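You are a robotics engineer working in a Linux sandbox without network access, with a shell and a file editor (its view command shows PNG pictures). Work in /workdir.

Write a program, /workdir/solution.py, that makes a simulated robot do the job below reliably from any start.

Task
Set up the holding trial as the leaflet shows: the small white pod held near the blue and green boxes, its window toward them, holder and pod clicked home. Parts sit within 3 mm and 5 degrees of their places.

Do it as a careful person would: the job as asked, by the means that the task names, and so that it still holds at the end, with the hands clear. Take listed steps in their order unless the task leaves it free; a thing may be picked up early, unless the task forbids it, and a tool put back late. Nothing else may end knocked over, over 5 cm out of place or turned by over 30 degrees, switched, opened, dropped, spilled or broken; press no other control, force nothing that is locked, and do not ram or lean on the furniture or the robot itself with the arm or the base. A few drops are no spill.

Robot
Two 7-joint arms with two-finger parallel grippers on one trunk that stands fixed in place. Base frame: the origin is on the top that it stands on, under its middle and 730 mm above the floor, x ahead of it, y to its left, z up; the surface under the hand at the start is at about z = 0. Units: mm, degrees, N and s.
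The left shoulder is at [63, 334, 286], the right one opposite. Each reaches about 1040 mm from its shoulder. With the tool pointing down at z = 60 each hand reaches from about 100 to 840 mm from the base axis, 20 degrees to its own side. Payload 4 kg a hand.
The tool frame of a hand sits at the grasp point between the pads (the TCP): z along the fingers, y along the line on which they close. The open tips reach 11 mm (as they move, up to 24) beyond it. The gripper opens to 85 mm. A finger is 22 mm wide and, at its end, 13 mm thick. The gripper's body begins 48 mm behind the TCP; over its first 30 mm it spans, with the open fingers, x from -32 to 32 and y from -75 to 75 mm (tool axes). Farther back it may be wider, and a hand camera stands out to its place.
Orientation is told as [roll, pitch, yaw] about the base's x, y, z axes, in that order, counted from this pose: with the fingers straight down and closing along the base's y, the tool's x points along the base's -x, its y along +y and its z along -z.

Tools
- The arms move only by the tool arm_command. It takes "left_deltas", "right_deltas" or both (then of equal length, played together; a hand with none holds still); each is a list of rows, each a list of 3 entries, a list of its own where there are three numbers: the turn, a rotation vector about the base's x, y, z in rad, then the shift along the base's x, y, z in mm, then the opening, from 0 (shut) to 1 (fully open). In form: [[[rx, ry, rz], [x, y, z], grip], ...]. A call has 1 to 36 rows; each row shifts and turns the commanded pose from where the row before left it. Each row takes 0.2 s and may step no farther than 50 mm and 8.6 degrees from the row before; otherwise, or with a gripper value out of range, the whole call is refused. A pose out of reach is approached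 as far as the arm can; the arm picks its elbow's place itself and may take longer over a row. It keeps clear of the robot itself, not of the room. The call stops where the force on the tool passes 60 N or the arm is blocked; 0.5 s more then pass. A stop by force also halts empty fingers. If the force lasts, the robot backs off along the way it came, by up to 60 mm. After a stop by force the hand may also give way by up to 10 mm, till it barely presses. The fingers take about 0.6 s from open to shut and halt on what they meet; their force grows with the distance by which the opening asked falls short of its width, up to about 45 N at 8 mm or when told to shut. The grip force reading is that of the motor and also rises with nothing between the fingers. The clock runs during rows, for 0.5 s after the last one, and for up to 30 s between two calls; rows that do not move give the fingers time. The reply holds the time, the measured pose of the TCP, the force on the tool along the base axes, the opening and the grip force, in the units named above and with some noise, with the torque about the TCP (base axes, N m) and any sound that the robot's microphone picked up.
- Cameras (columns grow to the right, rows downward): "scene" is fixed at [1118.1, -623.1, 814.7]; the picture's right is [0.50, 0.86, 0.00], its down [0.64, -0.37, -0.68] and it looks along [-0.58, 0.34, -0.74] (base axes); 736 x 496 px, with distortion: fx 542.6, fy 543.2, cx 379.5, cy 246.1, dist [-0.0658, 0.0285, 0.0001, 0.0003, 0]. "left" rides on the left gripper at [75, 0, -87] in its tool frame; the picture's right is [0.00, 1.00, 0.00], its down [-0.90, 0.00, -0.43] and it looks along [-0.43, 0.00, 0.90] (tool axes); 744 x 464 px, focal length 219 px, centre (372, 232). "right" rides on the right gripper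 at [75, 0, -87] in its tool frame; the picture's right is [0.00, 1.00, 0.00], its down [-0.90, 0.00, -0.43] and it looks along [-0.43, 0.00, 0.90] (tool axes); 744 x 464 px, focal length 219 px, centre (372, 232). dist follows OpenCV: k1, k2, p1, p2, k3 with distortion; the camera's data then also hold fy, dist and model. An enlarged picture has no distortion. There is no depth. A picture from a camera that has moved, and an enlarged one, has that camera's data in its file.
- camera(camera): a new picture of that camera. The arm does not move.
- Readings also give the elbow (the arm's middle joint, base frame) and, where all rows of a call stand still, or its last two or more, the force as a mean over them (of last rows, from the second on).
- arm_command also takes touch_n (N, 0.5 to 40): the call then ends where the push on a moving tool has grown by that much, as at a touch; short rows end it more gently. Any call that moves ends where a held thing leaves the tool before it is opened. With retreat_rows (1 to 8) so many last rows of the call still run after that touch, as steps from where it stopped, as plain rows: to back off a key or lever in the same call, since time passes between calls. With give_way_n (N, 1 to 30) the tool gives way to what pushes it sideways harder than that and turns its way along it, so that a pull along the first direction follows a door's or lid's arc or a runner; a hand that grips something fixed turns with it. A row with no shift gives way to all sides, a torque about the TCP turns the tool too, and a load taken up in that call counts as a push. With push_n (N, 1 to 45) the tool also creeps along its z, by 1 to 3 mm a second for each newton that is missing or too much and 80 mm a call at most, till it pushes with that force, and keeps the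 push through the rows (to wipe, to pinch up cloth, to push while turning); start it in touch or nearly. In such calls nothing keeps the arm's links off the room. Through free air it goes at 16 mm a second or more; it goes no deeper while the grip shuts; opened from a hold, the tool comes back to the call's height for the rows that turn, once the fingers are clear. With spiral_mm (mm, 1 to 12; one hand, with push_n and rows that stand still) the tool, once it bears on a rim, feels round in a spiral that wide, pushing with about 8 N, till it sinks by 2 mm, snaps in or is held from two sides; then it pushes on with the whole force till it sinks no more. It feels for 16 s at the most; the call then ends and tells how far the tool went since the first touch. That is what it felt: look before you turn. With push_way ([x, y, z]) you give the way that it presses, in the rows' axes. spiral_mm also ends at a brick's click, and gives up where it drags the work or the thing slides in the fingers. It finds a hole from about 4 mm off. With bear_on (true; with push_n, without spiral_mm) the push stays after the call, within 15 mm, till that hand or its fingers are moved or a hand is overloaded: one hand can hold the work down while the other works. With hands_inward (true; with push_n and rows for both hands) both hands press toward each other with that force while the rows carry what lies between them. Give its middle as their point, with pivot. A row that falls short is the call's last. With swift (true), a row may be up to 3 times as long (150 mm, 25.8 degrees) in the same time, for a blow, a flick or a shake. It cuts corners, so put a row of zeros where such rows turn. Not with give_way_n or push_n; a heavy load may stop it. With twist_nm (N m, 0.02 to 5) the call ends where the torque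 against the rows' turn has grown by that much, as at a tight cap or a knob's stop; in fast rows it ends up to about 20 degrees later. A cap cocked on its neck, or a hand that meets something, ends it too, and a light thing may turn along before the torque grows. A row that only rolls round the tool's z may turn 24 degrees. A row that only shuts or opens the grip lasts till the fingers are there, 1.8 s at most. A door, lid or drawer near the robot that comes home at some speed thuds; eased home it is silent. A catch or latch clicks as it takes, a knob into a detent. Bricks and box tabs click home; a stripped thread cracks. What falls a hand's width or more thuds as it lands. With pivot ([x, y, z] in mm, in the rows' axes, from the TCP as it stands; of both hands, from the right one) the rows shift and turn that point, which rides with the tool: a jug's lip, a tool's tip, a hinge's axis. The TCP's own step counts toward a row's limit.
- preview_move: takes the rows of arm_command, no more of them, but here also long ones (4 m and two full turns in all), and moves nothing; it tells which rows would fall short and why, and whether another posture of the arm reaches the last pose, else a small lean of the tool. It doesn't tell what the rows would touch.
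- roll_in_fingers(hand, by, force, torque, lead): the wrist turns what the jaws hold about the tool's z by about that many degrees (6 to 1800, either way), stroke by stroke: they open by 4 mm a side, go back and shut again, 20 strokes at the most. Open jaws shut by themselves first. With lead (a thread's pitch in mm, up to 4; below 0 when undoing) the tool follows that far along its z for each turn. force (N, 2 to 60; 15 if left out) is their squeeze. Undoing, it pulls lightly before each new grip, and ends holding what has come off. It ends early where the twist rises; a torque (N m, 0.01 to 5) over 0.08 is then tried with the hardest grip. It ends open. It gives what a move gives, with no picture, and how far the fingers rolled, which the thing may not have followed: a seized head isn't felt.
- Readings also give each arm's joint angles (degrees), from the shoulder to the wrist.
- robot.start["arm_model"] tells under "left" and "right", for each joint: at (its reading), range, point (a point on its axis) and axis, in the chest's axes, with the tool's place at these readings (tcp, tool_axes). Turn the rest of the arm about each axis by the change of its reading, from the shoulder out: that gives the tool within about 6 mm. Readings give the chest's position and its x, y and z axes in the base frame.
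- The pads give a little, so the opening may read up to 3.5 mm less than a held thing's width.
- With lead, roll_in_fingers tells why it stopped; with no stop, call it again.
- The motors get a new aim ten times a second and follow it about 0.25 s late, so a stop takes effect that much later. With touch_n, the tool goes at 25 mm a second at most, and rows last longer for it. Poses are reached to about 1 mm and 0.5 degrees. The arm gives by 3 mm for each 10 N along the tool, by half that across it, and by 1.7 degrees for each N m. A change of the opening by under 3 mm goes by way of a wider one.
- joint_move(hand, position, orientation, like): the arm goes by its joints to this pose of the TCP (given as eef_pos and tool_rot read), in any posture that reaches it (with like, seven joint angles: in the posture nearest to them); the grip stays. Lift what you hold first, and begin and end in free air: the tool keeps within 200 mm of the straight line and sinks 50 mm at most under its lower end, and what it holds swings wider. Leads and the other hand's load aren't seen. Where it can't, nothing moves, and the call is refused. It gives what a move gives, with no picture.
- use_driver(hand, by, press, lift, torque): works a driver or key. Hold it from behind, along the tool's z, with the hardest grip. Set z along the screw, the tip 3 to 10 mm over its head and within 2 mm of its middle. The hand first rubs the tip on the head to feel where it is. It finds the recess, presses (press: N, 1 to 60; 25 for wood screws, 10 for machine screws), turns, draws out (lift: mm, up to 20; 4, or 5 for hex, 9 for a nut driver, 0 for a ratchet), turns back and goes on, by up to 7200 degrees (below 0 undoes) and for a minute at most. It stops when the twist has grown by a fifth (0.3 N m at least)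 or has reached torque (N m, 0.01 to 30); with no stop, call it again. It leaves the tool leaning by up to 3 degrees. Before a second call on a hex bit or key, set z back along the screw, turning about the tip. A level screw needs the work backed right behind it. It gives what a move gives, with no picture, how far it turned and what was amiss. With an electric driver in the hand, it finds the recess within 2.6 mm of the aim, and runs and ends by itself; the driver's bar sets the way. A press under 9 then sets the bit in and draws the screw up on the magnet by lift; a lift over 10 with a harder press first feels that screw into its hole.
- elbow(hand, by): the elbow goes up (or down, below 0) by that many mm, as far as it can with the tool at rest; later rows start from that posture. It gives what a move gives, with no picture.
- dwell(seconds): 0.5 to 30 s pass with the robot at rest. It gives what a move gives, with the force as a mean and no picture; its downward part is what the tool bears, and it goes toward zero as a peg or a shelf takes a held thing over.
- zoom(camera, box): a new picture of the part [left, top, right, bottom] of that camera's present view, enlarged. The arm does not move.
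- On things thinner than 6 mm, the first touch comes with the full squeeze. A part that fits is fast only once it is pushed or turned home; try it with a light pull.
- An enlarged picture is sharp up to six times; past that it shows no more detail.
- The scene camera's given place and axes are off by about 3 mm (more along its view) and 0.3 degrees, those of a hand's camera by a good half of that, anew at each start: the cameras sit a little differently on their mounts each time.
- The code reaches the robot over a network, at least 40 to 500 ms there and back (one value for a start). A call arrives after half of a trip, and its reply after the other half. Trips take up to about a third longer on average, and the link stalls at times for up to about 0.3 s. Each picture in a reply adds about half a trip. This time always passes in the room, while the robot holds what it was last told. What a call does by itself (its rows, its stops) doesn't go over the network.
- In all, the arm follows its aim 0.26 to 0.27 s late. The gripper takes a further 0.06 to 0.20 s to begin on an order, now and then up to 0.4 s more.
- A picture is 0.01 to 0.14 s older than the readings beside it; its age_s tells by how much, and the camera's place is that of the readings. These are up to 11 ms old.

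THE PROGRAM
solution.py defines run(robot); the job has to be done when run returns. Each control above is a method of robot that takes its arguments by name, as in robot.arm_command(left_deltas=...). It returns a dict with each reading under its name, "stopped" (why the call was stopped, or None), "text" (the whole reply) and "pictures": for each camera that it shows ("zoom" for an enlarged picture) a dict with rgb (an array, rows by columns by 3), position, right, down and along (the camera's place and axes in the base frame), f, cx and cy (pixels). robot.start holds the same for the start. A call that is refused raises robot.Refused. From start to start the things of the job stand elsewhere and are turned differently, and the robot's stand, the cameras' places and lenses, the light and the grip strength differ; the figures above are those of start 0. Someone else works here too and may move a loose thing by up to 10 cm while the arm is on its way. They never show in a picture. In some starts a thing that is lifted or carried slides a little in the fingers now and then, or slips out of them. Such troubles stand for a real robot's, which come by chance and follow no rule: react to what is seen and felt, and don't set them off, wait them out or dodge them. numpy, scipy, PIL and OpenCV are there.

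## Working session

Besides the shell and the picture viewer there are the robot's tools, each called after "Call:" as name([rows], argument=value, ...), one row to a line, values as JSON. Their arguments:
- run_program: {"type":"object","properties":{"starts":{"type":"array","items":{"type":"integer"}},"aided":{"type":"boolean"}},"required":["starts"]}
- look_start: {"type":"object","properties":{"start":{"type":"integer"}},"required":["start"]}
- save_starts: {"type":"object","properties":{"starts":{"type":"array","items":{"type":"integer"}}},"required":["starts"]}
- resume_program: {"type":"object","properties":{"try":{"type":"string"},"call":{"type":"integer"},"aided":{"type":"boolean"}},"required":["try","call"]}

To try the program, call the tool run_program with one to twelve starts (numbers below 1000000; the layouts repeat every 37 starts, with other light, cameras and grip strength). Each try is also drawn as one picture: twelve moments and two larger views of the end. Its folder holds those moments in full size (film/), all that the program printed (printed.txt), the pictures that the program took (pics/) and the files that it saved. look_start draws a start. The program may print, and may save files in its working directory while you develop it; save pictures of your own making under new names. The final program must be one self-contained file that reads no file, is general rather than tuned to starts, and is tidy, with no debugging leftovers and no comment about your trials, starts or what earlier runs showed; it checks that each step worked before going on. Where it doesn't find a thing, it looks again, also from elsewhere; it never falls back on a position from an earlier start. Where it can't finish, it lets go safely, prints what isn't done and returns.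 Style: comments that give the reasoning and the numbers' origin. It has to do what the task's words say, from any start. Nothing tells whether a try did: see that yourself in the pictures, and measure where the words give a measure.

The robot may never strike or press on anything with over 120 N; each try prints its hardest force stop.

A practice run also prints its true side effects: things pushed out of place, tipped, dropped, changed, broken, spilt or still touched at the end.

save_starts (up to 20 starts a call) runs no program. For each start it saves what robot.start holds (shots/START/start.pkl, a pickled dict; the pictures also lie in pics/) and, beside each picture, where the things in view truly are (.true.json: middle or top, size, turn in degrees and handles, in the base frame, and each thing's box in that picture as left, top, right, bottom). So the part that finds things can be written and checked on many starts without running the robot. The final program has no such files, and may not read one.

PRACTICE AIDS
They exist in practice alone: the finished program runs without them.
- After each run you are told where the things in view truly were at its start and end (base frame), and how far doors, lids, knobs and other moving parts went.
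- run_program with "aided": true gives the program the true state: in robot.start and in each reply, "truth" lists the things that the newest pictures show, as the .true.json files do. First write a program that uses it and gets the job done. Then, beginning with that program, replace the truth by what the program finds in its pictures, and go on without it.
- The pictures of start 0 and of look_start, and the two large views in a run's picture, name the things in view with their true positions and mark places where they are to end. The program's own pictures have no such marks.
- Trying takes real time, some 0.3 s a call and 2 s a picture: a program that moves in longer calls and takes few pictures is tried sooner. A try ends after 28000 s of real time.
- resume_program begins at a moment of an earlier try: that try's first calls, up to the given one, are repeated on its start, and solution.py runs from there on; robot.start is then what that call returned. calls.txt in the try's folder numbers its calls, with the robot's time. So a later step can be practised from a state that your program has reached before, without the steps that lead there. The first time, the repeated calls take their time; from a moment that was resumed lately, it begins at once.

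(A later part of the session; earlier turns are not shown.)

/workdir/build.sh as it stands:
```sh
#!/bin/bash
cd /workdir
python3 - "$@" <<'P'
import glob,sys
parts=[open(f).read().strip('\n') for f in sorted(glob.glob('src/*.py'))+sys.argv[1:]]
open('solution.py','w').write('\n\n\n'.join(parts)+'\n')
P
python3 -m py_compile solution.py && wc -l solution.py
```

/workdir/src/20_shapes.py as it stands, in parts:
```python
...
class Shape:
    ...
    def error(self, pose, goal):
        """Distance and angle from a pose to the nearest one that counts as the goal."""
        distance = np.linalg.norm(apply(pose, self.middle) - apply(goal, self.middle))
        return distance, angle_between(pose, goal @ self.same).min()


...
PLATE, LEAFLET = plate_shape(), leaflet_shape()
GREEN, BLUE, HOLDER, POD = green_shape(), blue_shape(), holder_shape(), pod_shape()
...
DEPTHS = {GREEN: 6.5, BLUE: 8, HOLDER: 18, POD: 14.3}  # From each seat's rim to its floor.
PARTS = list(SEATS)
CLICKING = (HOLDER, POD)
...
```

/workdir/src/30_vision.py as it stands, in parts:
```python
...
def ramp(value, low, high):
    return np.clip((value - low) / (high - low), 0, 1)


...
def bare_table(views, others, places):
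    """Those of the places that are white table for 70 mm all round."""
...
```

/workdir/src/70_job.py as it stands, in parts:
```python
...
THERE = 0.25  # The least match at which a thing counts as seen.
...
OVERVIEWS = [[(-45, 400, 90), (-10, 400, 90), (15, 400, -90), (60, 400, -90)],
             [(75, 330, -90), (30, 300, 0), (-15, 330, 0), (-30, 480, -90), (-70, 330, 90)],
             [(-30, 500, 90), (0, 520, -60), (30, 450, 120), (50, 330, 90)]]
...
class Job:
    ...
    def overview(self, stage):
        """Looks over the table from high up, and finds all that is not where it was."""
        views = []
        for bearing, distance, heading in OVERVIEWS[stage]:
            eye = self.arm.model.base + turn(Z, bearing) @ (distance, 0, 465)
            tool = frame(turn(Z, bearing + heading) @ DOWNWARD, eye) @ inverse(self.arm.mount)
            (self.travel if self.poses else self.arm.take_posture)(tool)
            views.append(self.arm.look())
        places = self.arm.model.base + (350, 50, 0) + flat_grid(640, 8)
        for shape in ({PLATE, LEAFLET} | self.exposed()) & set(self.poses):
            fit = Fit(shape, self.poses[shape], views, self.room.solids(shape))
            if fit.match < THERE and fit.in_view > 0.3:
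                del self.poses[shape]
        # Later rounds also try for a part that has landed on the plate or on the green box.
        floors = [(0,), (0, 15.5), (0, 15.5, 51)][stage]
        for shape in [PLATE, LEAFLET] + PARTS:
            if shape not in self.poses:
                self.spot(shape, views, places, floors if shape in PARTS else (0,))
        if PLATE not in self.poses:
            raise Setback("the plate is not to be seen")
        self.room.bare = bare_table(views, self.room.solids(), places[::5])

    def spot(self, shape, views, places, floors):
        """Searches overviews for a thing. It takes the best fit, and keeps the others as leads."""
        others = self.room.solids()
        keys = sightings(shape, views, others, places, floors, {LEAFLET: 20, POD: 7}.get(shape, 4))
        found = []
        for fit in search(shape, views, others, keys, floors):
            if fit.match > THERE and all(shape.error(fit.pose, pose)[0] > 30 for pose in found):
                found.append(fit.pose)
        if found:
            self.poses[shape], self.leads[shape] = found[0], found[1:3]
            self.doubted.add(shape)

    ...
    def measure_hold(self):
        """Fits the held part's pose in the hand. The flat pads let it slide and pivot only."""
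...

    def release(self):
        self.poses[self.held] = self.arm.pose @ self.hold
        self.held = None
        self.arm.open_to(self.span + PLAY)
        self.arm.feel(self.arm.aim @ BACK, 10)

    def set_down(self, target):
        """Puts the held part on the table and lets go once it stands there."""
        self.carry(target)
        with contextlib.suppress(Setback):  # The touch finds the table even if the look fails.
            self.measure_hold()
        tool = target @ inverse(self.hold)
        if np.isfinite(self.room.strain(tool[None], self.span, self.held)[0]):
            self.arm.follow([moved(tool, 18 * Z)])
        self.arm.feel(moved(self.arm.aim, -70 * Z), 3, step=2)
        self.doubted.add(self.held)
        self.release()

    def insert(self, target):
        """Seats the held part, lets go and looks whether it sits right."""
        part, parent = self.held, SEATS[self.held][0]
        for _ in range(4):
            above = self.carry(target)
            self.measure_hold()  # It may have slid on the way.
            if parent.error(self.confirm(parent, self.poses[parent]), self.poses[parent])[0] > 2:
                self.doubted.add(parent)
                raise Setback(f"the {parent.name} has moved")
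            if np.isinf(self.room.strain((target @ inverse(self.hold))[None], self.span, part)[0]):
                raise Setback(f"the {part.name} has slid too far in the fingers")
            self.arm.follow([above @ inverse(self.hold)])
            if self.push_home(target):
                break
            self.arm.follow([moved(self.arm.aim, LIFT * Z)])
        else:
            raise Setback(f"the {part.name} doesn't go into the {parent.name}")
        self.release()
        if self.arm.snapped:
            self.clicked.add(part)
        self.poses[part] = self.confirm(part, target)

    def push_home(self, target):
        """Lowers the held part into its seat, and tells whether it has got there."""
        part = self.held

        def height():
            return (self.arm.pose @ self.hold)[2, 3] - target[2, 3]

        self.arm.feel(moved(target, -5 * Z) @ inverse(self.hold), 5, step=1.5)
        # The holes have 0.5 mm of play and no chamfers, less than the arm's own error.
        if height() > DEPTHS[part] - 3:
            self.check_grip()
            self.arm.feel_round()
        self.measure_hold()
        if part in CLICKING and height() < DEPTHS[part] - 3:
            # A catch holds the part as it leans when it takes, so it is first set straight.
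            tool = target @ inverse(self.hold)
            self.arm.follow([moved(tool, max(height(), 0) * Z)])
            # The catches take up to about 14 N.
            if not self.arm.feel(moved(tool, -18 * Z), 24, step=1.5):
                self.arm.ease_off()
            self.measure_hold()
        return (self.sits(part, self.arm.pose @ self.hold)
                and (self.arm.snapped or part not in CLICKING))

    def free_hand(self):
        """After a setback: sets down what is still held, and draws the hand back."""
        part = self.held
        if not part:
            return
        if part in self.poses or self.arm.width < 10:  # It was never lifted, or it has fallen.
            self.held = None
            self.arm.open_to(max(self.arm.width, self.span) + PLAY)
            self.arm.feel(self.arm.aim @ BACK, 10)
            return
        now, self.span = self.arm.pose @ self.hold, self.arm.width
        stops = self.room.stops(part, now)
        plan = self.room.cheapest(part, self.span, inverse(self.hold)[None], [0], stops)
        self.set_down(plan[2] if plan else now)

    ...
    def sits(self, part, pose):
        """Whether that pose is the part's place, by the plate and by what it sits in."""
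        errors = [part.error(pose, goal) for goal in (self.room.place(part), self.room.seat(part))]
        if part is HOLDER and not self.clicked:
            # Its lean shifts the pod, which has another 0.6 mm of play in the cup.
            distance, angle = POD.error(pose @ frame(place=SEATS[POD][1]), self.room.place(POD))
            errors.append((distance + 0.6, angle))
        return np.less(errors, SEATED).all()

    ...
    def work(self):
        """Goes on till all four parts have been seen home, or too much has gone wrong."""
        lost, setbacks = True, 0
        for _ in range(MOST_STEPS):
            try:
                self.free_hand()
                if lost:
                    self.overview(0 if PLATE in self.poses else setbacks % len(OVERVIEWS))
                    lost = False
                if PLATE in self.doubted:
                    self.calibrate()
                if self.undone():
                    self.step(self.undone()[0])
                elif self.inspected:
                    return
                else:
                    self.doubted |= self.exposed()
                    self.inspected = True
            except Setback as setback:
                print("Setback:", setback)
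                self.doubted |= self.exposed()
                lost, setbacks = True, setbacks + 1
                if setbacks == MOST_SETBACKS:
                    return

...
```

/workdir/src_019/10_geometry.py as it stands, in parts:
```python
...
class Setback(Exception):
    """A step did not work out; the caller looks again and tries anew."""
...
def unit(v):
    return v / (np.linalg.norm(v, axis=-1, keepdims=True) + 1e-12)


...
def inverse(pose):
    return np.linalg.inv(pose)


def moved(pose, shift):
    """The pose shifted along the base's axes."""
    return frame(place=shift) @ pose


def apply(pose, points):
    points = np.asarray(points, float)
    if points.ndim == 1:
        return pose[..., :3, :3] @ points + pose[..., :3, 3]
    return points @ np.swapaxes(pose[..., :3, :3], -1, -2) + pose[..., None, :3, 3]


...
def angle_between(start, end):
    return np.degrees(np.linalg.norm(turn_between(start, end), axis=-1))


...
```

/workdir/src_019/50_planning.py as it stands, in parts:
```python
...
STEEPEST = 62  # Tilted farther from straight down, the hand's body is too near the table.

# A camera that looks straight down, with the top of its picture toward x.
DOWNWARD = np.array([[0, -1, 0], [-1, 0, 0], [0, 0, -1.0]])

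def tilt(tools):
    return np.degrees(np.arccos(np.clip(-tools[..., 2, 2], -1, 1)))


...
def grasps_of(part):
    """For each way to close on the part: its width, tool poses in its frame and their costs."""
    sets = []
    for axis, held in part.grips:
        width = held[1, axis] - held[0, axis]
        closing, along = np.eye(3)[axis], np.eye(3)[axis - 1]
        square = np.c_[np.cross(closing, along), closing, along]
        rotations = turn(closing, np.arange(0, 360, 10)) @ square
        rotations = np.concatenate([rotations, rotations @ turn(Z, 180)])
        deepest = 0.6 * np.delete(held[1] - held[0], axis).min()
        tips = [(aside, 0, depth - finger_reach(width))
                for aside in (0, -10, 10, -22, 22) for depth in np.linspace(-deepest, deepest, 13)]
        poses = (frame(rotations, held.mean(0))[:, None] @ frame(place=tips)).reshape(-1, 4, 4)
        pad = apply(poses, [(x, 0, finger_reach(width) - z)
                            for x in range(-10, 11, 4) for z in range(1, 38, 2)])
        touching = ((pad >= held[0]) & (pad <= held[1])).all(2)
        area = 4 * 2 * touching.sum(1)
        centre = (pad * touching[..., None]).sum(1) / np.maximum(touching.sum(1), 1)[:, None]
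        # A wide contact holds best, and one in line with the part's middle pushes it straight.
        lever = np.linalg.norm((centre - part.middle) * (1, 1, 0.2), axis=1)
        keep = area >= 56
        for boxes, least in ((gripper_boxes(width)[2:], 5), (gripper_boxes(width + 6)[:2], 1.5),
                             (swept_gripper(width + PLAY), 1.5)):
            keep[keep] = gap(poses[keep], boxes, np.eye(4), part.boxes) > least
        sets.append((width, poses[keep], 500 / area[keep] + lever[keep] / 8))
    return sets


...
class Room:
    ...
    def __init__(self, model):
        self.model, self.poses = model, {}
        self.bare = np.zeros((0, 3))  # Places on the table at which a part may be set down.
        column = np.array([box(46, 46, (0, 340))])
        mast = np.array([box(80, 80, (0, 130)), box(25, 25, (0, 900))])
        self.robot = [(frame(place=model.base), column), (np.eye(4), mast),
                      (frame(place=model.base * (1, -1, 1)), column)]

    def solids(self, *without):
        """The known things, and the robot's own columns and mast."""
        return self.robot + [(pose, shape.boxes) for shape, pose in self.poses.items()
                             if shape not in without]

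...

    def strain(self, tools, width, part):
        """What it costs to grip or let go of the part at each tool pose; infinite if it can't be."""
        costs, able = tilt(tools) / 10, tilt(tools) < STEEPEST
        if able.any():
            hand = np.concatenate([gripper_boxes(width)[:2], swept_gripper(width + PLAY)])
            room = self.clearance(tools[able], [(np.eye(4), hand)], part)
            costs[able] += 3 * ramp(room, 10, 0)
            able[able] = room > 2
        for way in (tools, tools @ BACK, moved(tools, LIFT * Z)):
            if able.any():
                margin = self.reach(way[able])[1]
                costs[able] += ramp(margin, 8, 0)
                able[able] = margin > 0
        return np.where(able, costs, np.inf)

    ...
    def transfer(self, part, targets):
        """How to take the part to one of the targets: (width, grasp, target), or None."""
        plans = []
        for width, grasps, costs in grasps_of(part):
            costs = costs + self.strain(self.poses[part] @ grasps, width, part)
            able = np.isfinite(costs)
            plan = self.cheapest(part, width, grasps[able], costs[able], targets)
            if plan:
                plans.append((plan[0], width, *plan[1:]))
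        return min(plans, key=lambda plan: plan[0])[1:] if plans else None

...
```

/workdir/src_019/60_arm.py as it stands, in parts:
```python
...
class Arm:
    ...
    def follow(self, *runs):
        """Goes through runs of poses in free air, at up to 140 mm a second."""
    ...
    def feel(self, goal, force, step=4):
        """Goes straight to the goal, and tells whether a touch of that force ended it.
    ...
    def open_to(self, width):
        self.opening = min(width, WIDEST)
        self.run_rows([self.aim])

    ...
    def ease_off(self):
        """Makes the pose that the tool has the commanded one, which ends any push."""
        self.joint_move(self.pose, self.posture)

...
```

View /workdir/v.png

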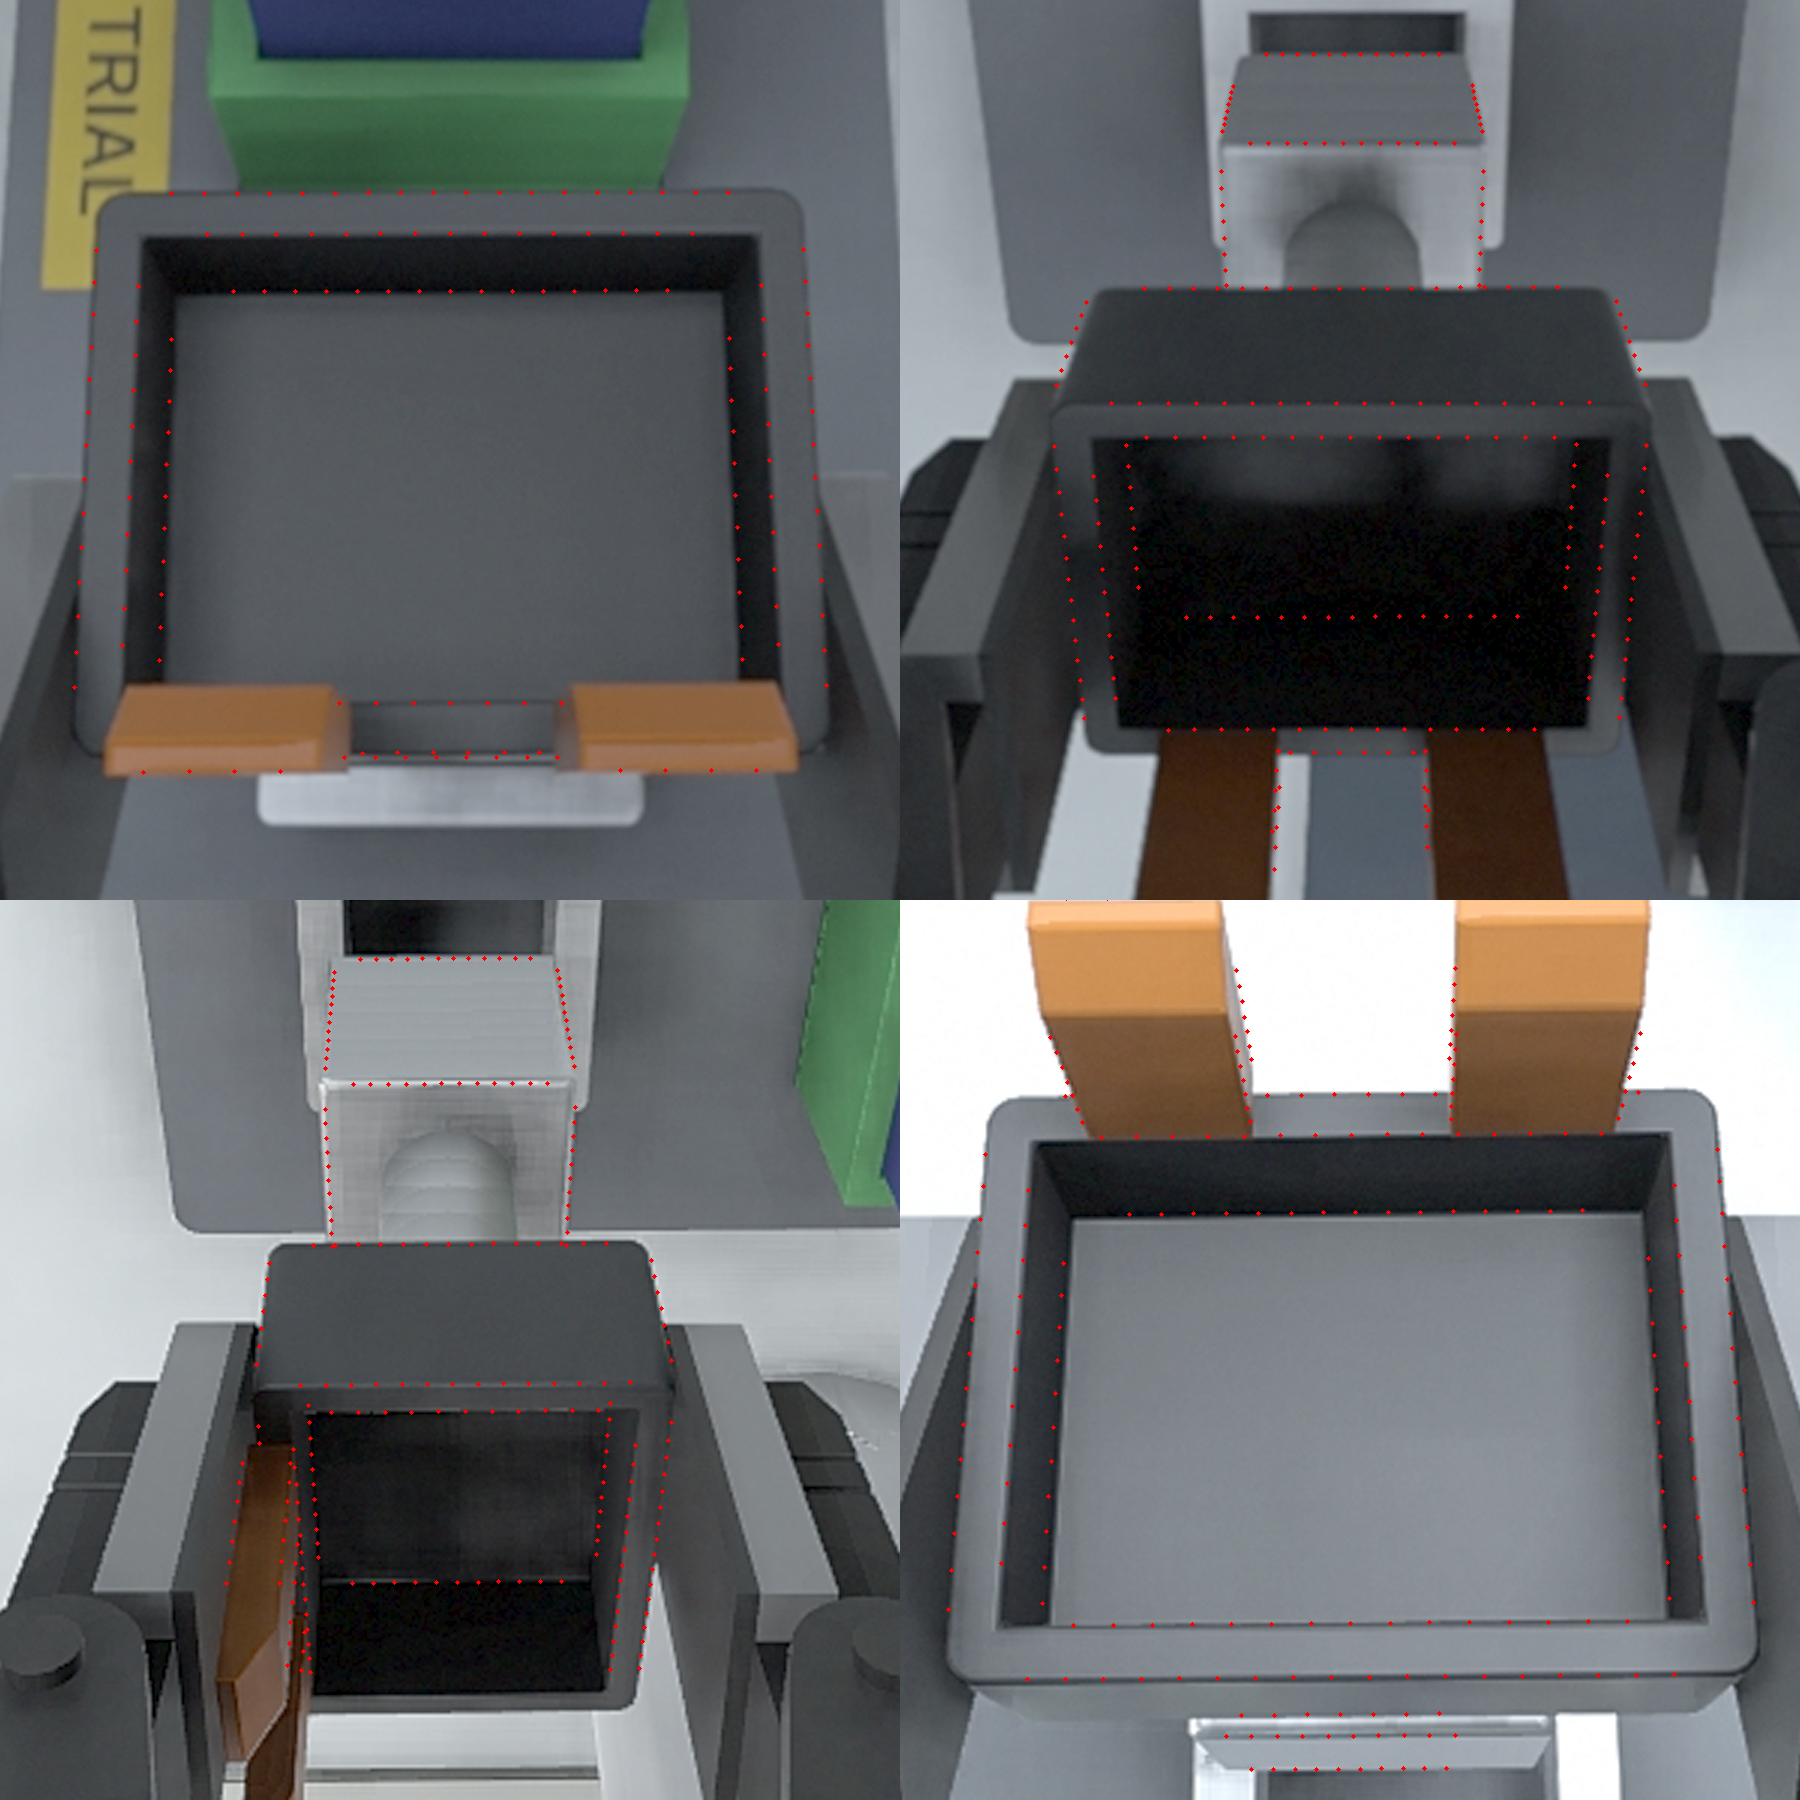

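```bash
cd /workdir && python - <<'E'
def sub(p,a,b,n=1):
    s=open(p).read(); assert s.count(a)>=1,(p,a); open(p,'w').write(s.replace(a,b))
P='src/50_planning.py'; J='src/70_job.py'
sub(P,'''        keep = area >= 56
''','''        # Seen straight along its axis, a part doesn't show how it pivots in the fingers.
        end_on = ramp(unit(apply(poses, CAMERA) - part.middle)[:, 2], 0.95, 0.99)
        costs, keep = 500 / np.maximum(area, 1) + lever / 8 + 2 * end_on, area >= 56
''')
sub(P,"sets.append((width, poses[keep], 500 / area[keep] + lever[keep] / 8))","sets.append((width, poses[keep], costs[keep]))")
sub(P,'''
# A camera that looks straight down''','''CAMERA = (75, 0, -87)  # The hand camera's place in the tool frame, by the robot's manual.

# A camera that looks straight down''')
sub(P,'''    def strain(self, tools, width, part):
        """What it costs to grip or let go of the part at each tool pose; infinite if it can't be."""
        costs, able = tilt(tools) / 10, tilt(tools) < STEEPEST
''','''    def strain(self, tools, width, part, slack=0):
        """What it costs to grip or let go of the part at each tool pose; infinite if it can't be.

        slack: degrees by which the limits may be overstepped, and twice the mm of room given up.
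        """
        costs, able = tilt(tools) / 10, tilt(tools) < STEEPEST + slack
''')
sub(P,"able[able] = room > 2","able[able] = room > 2 - slack / 2")
sub(P,"able[able] = margin > 0","able[able] = margin > -slack")
sub(P,'''            costs = costs + self.strain(self.poses[part] @ grasps, width, part)
''','''            costs = costs + self.strain(self.poses[part] @ grasps, width, part)
            for failed in self.failed[part]:
                costs += 1.5 * (angle_between(grasps, failed) < 25)
''')
sub(P,'''        column = np.array''','''        self.failed = {part: [] for part in PARTS}  # Grasps after which something went wrong.
        column = np.array''')

sub(J,'''        if PLATE not in self.poses:
            raise Setback("the plate is not to be seen")
        self.room.bare = bare_table(views, self.room.solids(), places[::5])
''','''        self.room.bare = bare_table(views, self.room.solids(), places[::5])

    def survey(self):
        """Takes overviews till the plate is found, and the leaflet if it is anywhere near."""
        for stage in range(len(OVERVIEWS)):
            self.overview(stage)
            if PLATE in self.poses and LEAFLET in self.poses:
                return
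        if PLATE not in self.poses:
            raise Setback("the plate is not to be seen")
''')
sub(J,"self.overview(0 if PLATE in self.poses else setbacks % len(OVERVIEWS))","self.survey()")
sub(J,'''            if fit.match > THERE and all(shape.error(fit.pose, pose)[0] > 30 for pose in found):
''','''            fresh = all(shape.error(fit.pose, pose)[0] > 30 for pose in found)
            if fresh and fit.match > THERE and fit.in_view > 0.4:
''')
sub(J,'''        if np.isfinite(self.room.strain(tool[None], self.span, self.held)[0]):
''','''        if self.can_let_go(tool):
''')
sub(J,'''            if np.isinf(self.room.strain((target @ inverse(self.hold))[None], self.span, part)[0]):
''','''            if not self.can_let_go(target @ inverse(self.hold)):
''')
sub(J,'''    def release(self):
''','''    def can_let_go(self, tool):
        """Whether a planned pose will still do, now that the part has shifted in the fingers."""
        return np.isfinite(self.room.strain(tool[None], self.span, self.held, slack=4)[0])

    def release(self):
''')
sub(J,'''        if part in CLICKING and height() < DEPTHS[part] - 3:
            # A catch holds the part as it leans when it takes, so it is first set straight.
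            tool = target @ inverse(self.hold)
            self.arm.follow([moved(tool, max(height(), 0) * Z)])
            # The catches take up to about 14 N.
            if not self.arm.feel(moved(tool, -18 * Z), 24, step=1.5):
                self.arm.ease_off()
            self.measure_hold()
        return (self.sits(part, self.arm.pose @ self.hold)
                and (self.arm.snapped or part not in CLICKING))
''','''        if part not in CLICKING:
            return self.sits(part, self.arm.pose @ self.hold)
        if height() < DEPTHS[part] - 3:
            # A catch holds the part as it leans when it takes, so it is first set straight.
            tool = target @ inverse(self.hold)
            self.arm.follow([moved(tool, max(height(), 0) * Z)])
            # Arm and fingers give 1 mm for 2 N. A catch needs about 14 N, and from about 18 N
            # on the part may slide in the fingers, so the push grows only as far as needed.
            for depth in (6, 10, 18):
                if self.arm.feel(moved(tool, -depth * Z), 24, step=1.5) or self.arm.snapped:
                    break
            self.arm.ease_off()
        return self.arm.snapped
''')
sub(J,"if part is HOLDER and not self.clicked:","if part is HOLDER and POD not in self.clicked:")
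sub(J,'''        if not part:
            return
        if part in self.poses''','''        if not part:
            return
        self.room.failed[part].append(inverse(self.hold))
        self.arm.open_to(0)
        if part in self.poses''')
E
./build.sh dev/trace.py; sed -n '/def free_hand/,/^    # The whole/p' src/70_job.py
```

```text
1710 solution.py
    def free_hand(self):
        """After a setback: sets down what is still held, and draws the hand back."""
        part = self.held
        if not part:
            return
        self.room.failed[part].append(inverse(self.hold))
        self.arm.open_to(0)
        if part in self.poses or self.arm.width < 10:  # It was never lifted, or it has fallen.
            self.held = None
            self.arm.open_to(max(self.arm.width, self.span) + PLAY)
            self.arm.feel(self.arm.aim @ BACK, 10)
            return
        now, self.span = self.arm.pose @ self.hold, self.arm.width
        stops = self.room.stops(part, now)
        plan = self.room.cheapest(part, self.span, inverse(self.hold)[None], [0], stops)
        self.set_down(plan[2] if plan else now)

    # The whole
```

Call:
run_program(starts=[1,3,5,8,14,18,21,22,28,31,32,36], aided=true)

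```text
start 1: the program ran to its end; ended at 547 s after 259 calls; force stops 0; side effects: none; picture: runs/020_start1/film.png
truly, at the start (base frame, mm): green trial box middle [754.0, -468.0, 21.0], turned 95.0 degrees; blue trial box middle [610.0, -588.0, 31.0], turned 168.0 degrees; pod holder middle [333.0, -202.0, 58.0], turned 170.0 degrees; small white pod middle [522.0, -124.0, 34.0], turned 150.0 degrees; leaflet middle [365.0, -561.0, 133.0], turned 133.0 degrees; parts mat middle [458.0, -151.0, 2.0], turned 127.0 degrees; trial plate middle [590.0, -357.0, 17.0], turned 135.0 degrees
truly, at the end (base frame, mm): green trial box middle [616.0, -383.0, 30.0], turned 135.0 degrees; blue trial box middle [607.0, -375.0, 74.0], turned 135.0 degrees; pod holder middle [544.0, -310.0, 73.0], turned 135.0 degrees; small white pod middle [544.0, -310.0, 122.0], turned 135.0 degrees; parts mat middle [458.0, -151.0, 2.0], turned 127.0 degrees; trial plate middle [590.0, -357.0, 17.0], turned 135.0 degrees
Setback: the green box is not where it should be

start 3: the program ran to its end; ended at 1182 s after 619 calls; force stops 0; side effects: none; picture: runs/020_start3/film.png
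truly, at the start (base frame, mm): green trial box middle [716.0, -490.0, 21.0], turned 24.0 degrees; blue trial box middle [633.0, -598.0, 31.0], turned -29.0 degrees; pod holder middle [392.0, -352.0, 57.0], turned 128.0 degrees; small white pod middle [465.0, -226.0, 14.0], turned -114.0 degrees; leaflet middle [338.0, -558.0, 133.0], turned 138.0 degrees; trial plate middle [590.0, -357.0, 17.0], turned 135.0 degrees; parts mat middle [381.0, -189.0, 2.0], turned 138.0 degrees
truly, at the end (base frame, mm): green trial box middle [615.0, -383.0, 30.0], turned 135.0 degrees; blue trial box middle [607.0, -374.0, 74.0], turned -45.0 degrees; pod holder middle [544.0, -311.0, 73.0], turned 135.0 degrees; small white pod middle [297.0, -48.0, 30.0], turned -60.0 degrees; parts mat middle [381.0, -189.0, 2.0], turned 138.0 degrees; index card pack middle [-72.0, 192.0, 53.0], turned -13.0 degrees
Setback: joint_move was refused: it found no way there; nothing moved
Setback: joint_move was refused: it found no way there; nothing moved
Setback: joint_move was refused: it found no way there; nothing moved
Setback: joint_move was refused: it found no way there; nothing moved
Setback: joint_move was refused: it found no way there; nothing moved
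Setback: joint_move was refused: it found no way there; nothing moved
Setback: joint_move was refused: it found no way there; nothing moved
Setback: joint_move was refused: it found no way there; nothing moved
Setback: joint_move was refused: it found no way there; nothing moved
Setback: joint_move was refused: it found no way there; nothing moved
Setback: joint_move was refused: it found no way there; nothing moved
Setback: joint_move was refused: it found no way there; nothing moved
Not done: the blue box is not home in the green box.
Not done: the holder is not home in the plate.
Not done: the pod is not home in the holder.

start 5: the program ran to its end; ended at 690 s after 308 calls; force stops 0; side effects: none; picture: runs/020_start5/film.png
truly, at the start (base frame, mm): green trial box middle [768.0, -532.0, 21.0], turned -43.0 degrees; blue trial box middle [607.0, -647.0, 31.0], turned 93.0 degrees; pod holder middle [315.0, -197.0, 61.0], turned 43.0 degrees; small white pod middle [337.0, -96.0, 14.0], turned -59.0 degrees; leaflet middle [291.0, -516.0, 133.0], turned 137.0 degrees; trial plate middle [590.0, -357.0, 17.0], turned 135.0 degrees; parts mat middle [354.0, -210.0, 2.0], turned 125.0 degrees
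truly, at the end (base frame, mm): green trial box middle [616.0, -382.0, 30.0], turned 135.0 degrees; blue trial box middle [607.0, -374.0, 74.0], turned -45.0 degrees; pod holder middle [544.0, -310.0, 73.0], turned 135.0 degrees; small white pod middle [544.0, -310.0, 122.0], turned 135.0 degrees; trial plate middle [590.0, -357.0, 17.0], turned 135.0 degrees; leaflet middle [291.0, -516.0, 133.0], turned 137.0 degrees; parts mat middle [354.0, -210.0, 2.0], turned 125.0 degrees
Setback: the fingers met something on their way round the green box

start 8: the program ran to its end; ended at 441 s after 219 calls; force stops 0; side effects: none; picture: runs/020_start8/film.png
truly, at the start (base frame, mm): green trial box middle [725.0, -384.0, 21.0], turned 96.0 degrees; blue trial box middle [682.0, -555.0, 31.0], turned 26.0 degrees; pod holder middle [397.0, -166.0, 57.0], turned -121.0 degrees; small white pod middle [389.0, -44.0, 32.0], turned -33.0 degrees; leaflet middle [398.0, -565.0, 133.0], turned 131.0 degrees; trial plate middle [520.0, -286.0, 17.0], turned 135.0 degrees; parts mat middle [298.0, -152.0, 2.0], turned 166.0 degrees
truly, at the end (base frame, mm): green trial box middle [545.0, -311.0, 30.0], turned 135.0 degrees; blue trial box middle [537.0, -302.0, 74.0], turned -45.0 degrees; pod holder middle [473.0, -239.0, 73.0], turned 135.0 degrees; small white pod middle [473.0, -239.0, 122.0], turned 135.0 degrees; trial plate middle [520.0, -286.0, 17.0], turned 135.0 degrees; parts mat middle [298.0, -152.0, 2.0], turned 166.0 degrees; leaflet middle [398.0, -565.0, 133.0], turned 131.0 degrees

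start 14: the program ran to its end; ended at 1678 s after 870 calls; force stops 0; side effects: none; picture: runs/020_start14/film.png
truly, at the start (base frame, mm): green trial box middle [686.0, -430.0, 21.0], turned 166.0 degrees; blue trial box middle [558.0, -506.0, 31.0], turned 94.0 degrees; pod holder middle [186.0, -262.0, 57.0], turned -62.0 degrees; small white pod middle [587.0, -145.0, 30.0], turned 125.0 degrees; leaflet middle [296.0, -530.0, 133.0], turned 132.0 degrees; trial plate middle [520.0, -286.0, 17.0], turned 135.0 degrees; parts mat middle [339.0, -127.0, 2.0], turned 135.0 degrees
truly, at the end (base frame, mm): green trial box middle [545.0, -312.0, 30.0], turned 135.0 degrees; blue trial box middle [537.0, -304.0, 74.0], turned 135.0 degrees; pod holder middle [473.0, -240.0, 82.0], turned 135.0 degrees; small white pod middle [587.0, -145.0, 30.0], turned 125.0 degrees; parts mat middle [339.0, -127.0, 2.0], turned 135.0 degrees
Setback: stopped in row 3 (right hand): the held thing left the tool; the commanded pose is now the measured one
Setback: there is no clear way for the hand
Setback: there is no clear way for the hand
Setback: there is no clear way for the hand
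Setback: there is no clear way for the hand
Setback: there is no clear way for the hand
Setback: there is no clear way for the hand
Setback: there is no clear way for the hand
Setback: there is no clear way for the hand
Setback: there is no clear way for the hand
Setback: there is no clear way for the hand
Setback: there is no clear way for the hand
Not done: the blue box is not home in the green box.
Not done: the holder is not home in the plate.
Not done: the pod is not home in the holder.

start 18: the program ran to its end; ended at 523 s after 224 calls; force stops 0; side effects: none; picture: runs/020_start18/film.png
truly, at the start (base frame, mm): green trial box middle [744.0, -519.0, 21.0], turned 31.0 degrees; blue trial box middle [617.0, -554.0, 31.0], turned 86.0 degrees; pod holder middle [409.0, -307.0, 17.0], turned -62.0 degrees; small white pod middle [631.0, -231.0, 30.0], turned -99.0 degrees; leaflet middle [331.0, -527.0, 133.0], turned 140.0 degrees; parts mat middle [375.0, -180.0, 2.0], turned 118.0 degrees; trial plate middle [590.0, -357.0, 17.0], turned 135.0 degrees
truly, at the end (base frame, mm): green trial box middle [616.0, -383.0, 30.0], turned 135.0 degrees; blue trial box middle [608.0, -374.0, 74.0], turned 135.0 degrees; pod holder middle [544.0, -311.0, 73.0], turned 135.0 degrees; small white pod middle [545.0, -312.0, 122.0], turned 135.0 degrees; trial plate middle [590.0, -357.0, 17.0], turned 135.0 degrees; leaflet middle [331.0, -527.0, 133.0], turned 140.0 degrees; parts mat middle [375.0, -180.0, 2.0], turned 118.0 degrees

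start 21: the program ran to its end; ended at 487 s after 221 calls; force stops 0; side effects: none; picture: runs/020_start21/film.png
truly, at the start (base frame, mm): green trial box middle [737.0, -486.0, 21.0], turned 63.0 degrees; blue trial box middle [502.0, -422.0, 31.0], turned -43.0 degrees; pod holder middle [439.0, -371.0, 57.0], turned 149.0 degrees; small white pod middle [338.0, -133.0, 32.0], turned 15.0 degrees; leaflet middle [325.0, -554.0, 133.0], turned 140.0 degrees; parts mat middle [363.0, -201.0, 2.0], turned 123.0 degrees; trial plate middle [555.0, -322.0, 17.0], turned 135.0 degrees
truly, at the end (base frame, mm): green trial box middle [581.0, -347.0, 30.0], turned 135.0 degrees; blue trial box middle [573.0, -339.0, 74.0], turned 135.0 degrees; pod holder middle [508.0, -275.0, 73.0], turned 135.0 degrees; small white pod middle [509.0, -275.0, 122.0], turned 135.0 degrees; parts mat middle [363.0, -201.0, 2.0], turned 123.0 degrees; trial plate middle [555.0, -322.0, 17.0], turned 135.0 degrees; leaflet middle [325.0, -554.0, 133.0], turned 140.0 degrees

start 22: the program ran to its end; ended at 585 s after 277 calls; force stops 0; side effects: none; picture: runs/020_start22/film.png
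truly, at the start (base frame, mm): green trial box middle [724.0, -332.0, 21.0], turned 27.0 degrees; blue trial box middle [644.0, -451.0, 31.0], turned 116.0 degrees; pod holder middle [195.0, -242.0, 57.0], turned 7.0 degrees; small white pod middle [358.0, -148.0, 34.0], turned 22.0 degrees; leaflet middle [298.0, -538.0, 133.0], turned 133.0 degrees; parts mat middle [398.0, -117.0, 2.0], turned 133.0 degrees; trial plate middle [520.0, -286.0, 17.0], turned 135.0 degrees
truly, at the end (base frame, mm): green trial box middle [545.0, -312.0, 30.0], turned 135.0 degrees; blue trial box middle [536.0, -303.0, 74.0], turned 135.0 degrees; pod holder middle [473.0, -240.0, 73.0], turned 135.0 degrees; small white pod middle [473.0, -240.0, 122.0], turned 135.0 degrees; trial plate middle [520.0, -286.0, 17.0], turned 135.0 degrees; leaflet middle [298.0, -538.0, 133.0], turned 133.0 degrees; parts mat middle [398.0, -117.0, 2.0], turned 133.0 degrees
Setback: the blue box is not where it should be

start 28: the program ran to its end; ended at 711 s after 322 calls; force stops 0; side effects: none; picture: runs/020_start28/film.png
truly, at the start (base frame, mm): green trial box middle [866.0, -494.0, 21.0], turned 65.0 degrees; blue trial box middle [697.0, -626.0, 31.0], turned 60.0 degrees; pod holder middle [496.0, -367.0, 17.0], turned 119.0 degrees; small white pod middle [519.0, -193.0, 34.0], turned 4.0 degrees; leaflet middle [360.0, -568.0, 133.0], turned 140.0 degrees; parts mat middle [523.0, -231.0, 2.0], turned 111.0 degrees; trial plate middle [661.0, -428.0, 17.0], turned 135.0 degrees
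truly, at the end (base frame, mm): green trial box middle [687.0, -453.0, 30.0], turned 135.0 degrees; blue trial box middle [678.0, -445.0, 74.0], turned 136.0 degrees; pod holder middle [614.0, -381.0, 73.0], turned 135.0 degrees; small white pod middle [615.0, -381.0, 122.0], turned 135.0 degrees; leaflet middle [360.0, -568.0, 133.0], turned 140.0 degrees; trial plate middle [661.0, -428.0, 17.0], turned 135.0 degrees; parts mat middle [523.0, -231.0, 2.0], turned 111.0 degrees
Setback: the holder is not where it should be

start 31: the program ran to its end; ended at 798 s after 372 calls; force stops 0; side effects: none; picture: runs/020_start31/film.png
truly, at the start (base frame, mm): green trial box middle [794.0, -452.0, 21.0], turned 66.0 degrees; blue trial box middle [703.0, -614.0, 31.0], turned 44.0 degrees; pod holder middle [421.0, -281.0, 21.0], turned -131.0 degrees; small white pod middle [484.0, -126.0, 34.0], turned -19.0 degrees; leaflet middle [339.0, -521.0, 133.0], turned 134.0 degrees; trial plate middle [590.0, -357.0, 17.0], turned 135.0 degrees; parts mat middle [386.0, -152.0, 2.0], turned 133.0 degrees
truly, at the end (base frame, mm): green trial box middle [616.0, -383.0, 30.0], turned 135.0 degrees; blue trial box middle [607.0, -374.0, 74.0], turned -45.0 degrees; pod holder middle [544.0, -310.0, 73.0], turned 135.0 degrees; small white pod middle [545.0, -310.0, 123.0], turned 135.0 degrees; trial plate middle [590.0, -357.0, 17.0], turned 135.0 degrees; leaflet middle [339.0, -521.0, 133.0], turned 134.0 degrees; parts mat middle [386.0, -152.0, 2.0], turned 133.0 degrees
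Setback: joint_move was refused: it found no way there; nothing moved
Setback: joint_move was refused: it found no way there; nothing moved

start 32: the program ran to its end; ended at 713 s after 345 calls; force stops 0; side effects: none; picture: runs/020_start32/film.png
truly, at the start (base frame, mm): green trial box middle [677.0, -512.0, 21.0], turned -52.0 degrees; blue trial box middle [440.0, -437.0, 31.0], turned -42.0 degrees; pod holder middle [192.0, -240.0, 61.0], turned 170.0 degrees; small white pod middle [284.0, 14.0, 30.0], turned -107.0 degrees; leaflet middle [326.0, -545.0, 133.0], turned 136.0 degrees; trial plate middle [520.0, -286.0, 17.0], turned 135.0 degrees; parts mat middle [283.0, -181.0, 2.0], turned 132.0 degrees
truly, at the end (base frame, mm): green trial box middle [545.0, -312.0, 30.0], turned 135.0 degrees; blue trial box middle [537.0, -303.0, 74.0], turned -45.0 degrees; pod holder middle [473.0, -239.0, 73.0], turned 135.0 degrees; small white pod middle [474.0, -240.0, 122.0], turned 136.0 degrees; trial plate middle [520.0, -286.0, 17.0], turned 135.0 degrees; leaflet middle [326.0, -545.0, 133.0], turned 136.0 degrees; parts mat middle [283.0, -181.0, 2.0], turned 132.0 degrees
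Setback: the blue box is not where it should be
Setback: the arm fell short

start 36: the program ran to its end; ended at 604 s after 289 calls; force stops 0; side effects: none; picture: runs/020_start36/film.png
truly, at the start (base frame, mm): green trial box middle [847.0, -468.0, 21.0], turned 173.0 degrees; blue trial box middle [650.0, -566.0, 31.0], turned 58.0 degrees; pod holder middle [389.0, -399.0, 57.0], turned -177.0 degrees; small white pod middle [500.0, -149.0, 34.0], turned 178.0 degrees; leaflet middle [334.0, -591.0, 133.0], turned 135.0 degrees; parts mat middle [431.0, -184.0, 2.0], turned 126.0 degrees; trial plate middle [590.0, -357.0, 17.0], turned 135.0 degrees
truly, at the end (base frame, mm): green trial box middle [615.0, -383.0, 30.0], turned 135.0 degrees; blue trial box middle [607.0, -374.0, 74.0], turned -45.0 degrees; pod holder middle [543.0, -310.0, 73.0], turned 135.0 degrees; small white pod middle [544.0, -310.0, 122.0], turned 135.0 degrees; trial plate middle [590.0, -357.0, 17.0], turned 135.0 degrees; leaflet middle [334.0, -591.0, 133.0], turned 135.0 degrees; parts mat middle [431.0, -184.0, 2.0], turned 126.0 degrees
Setback: the blue box is not where it should be
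```

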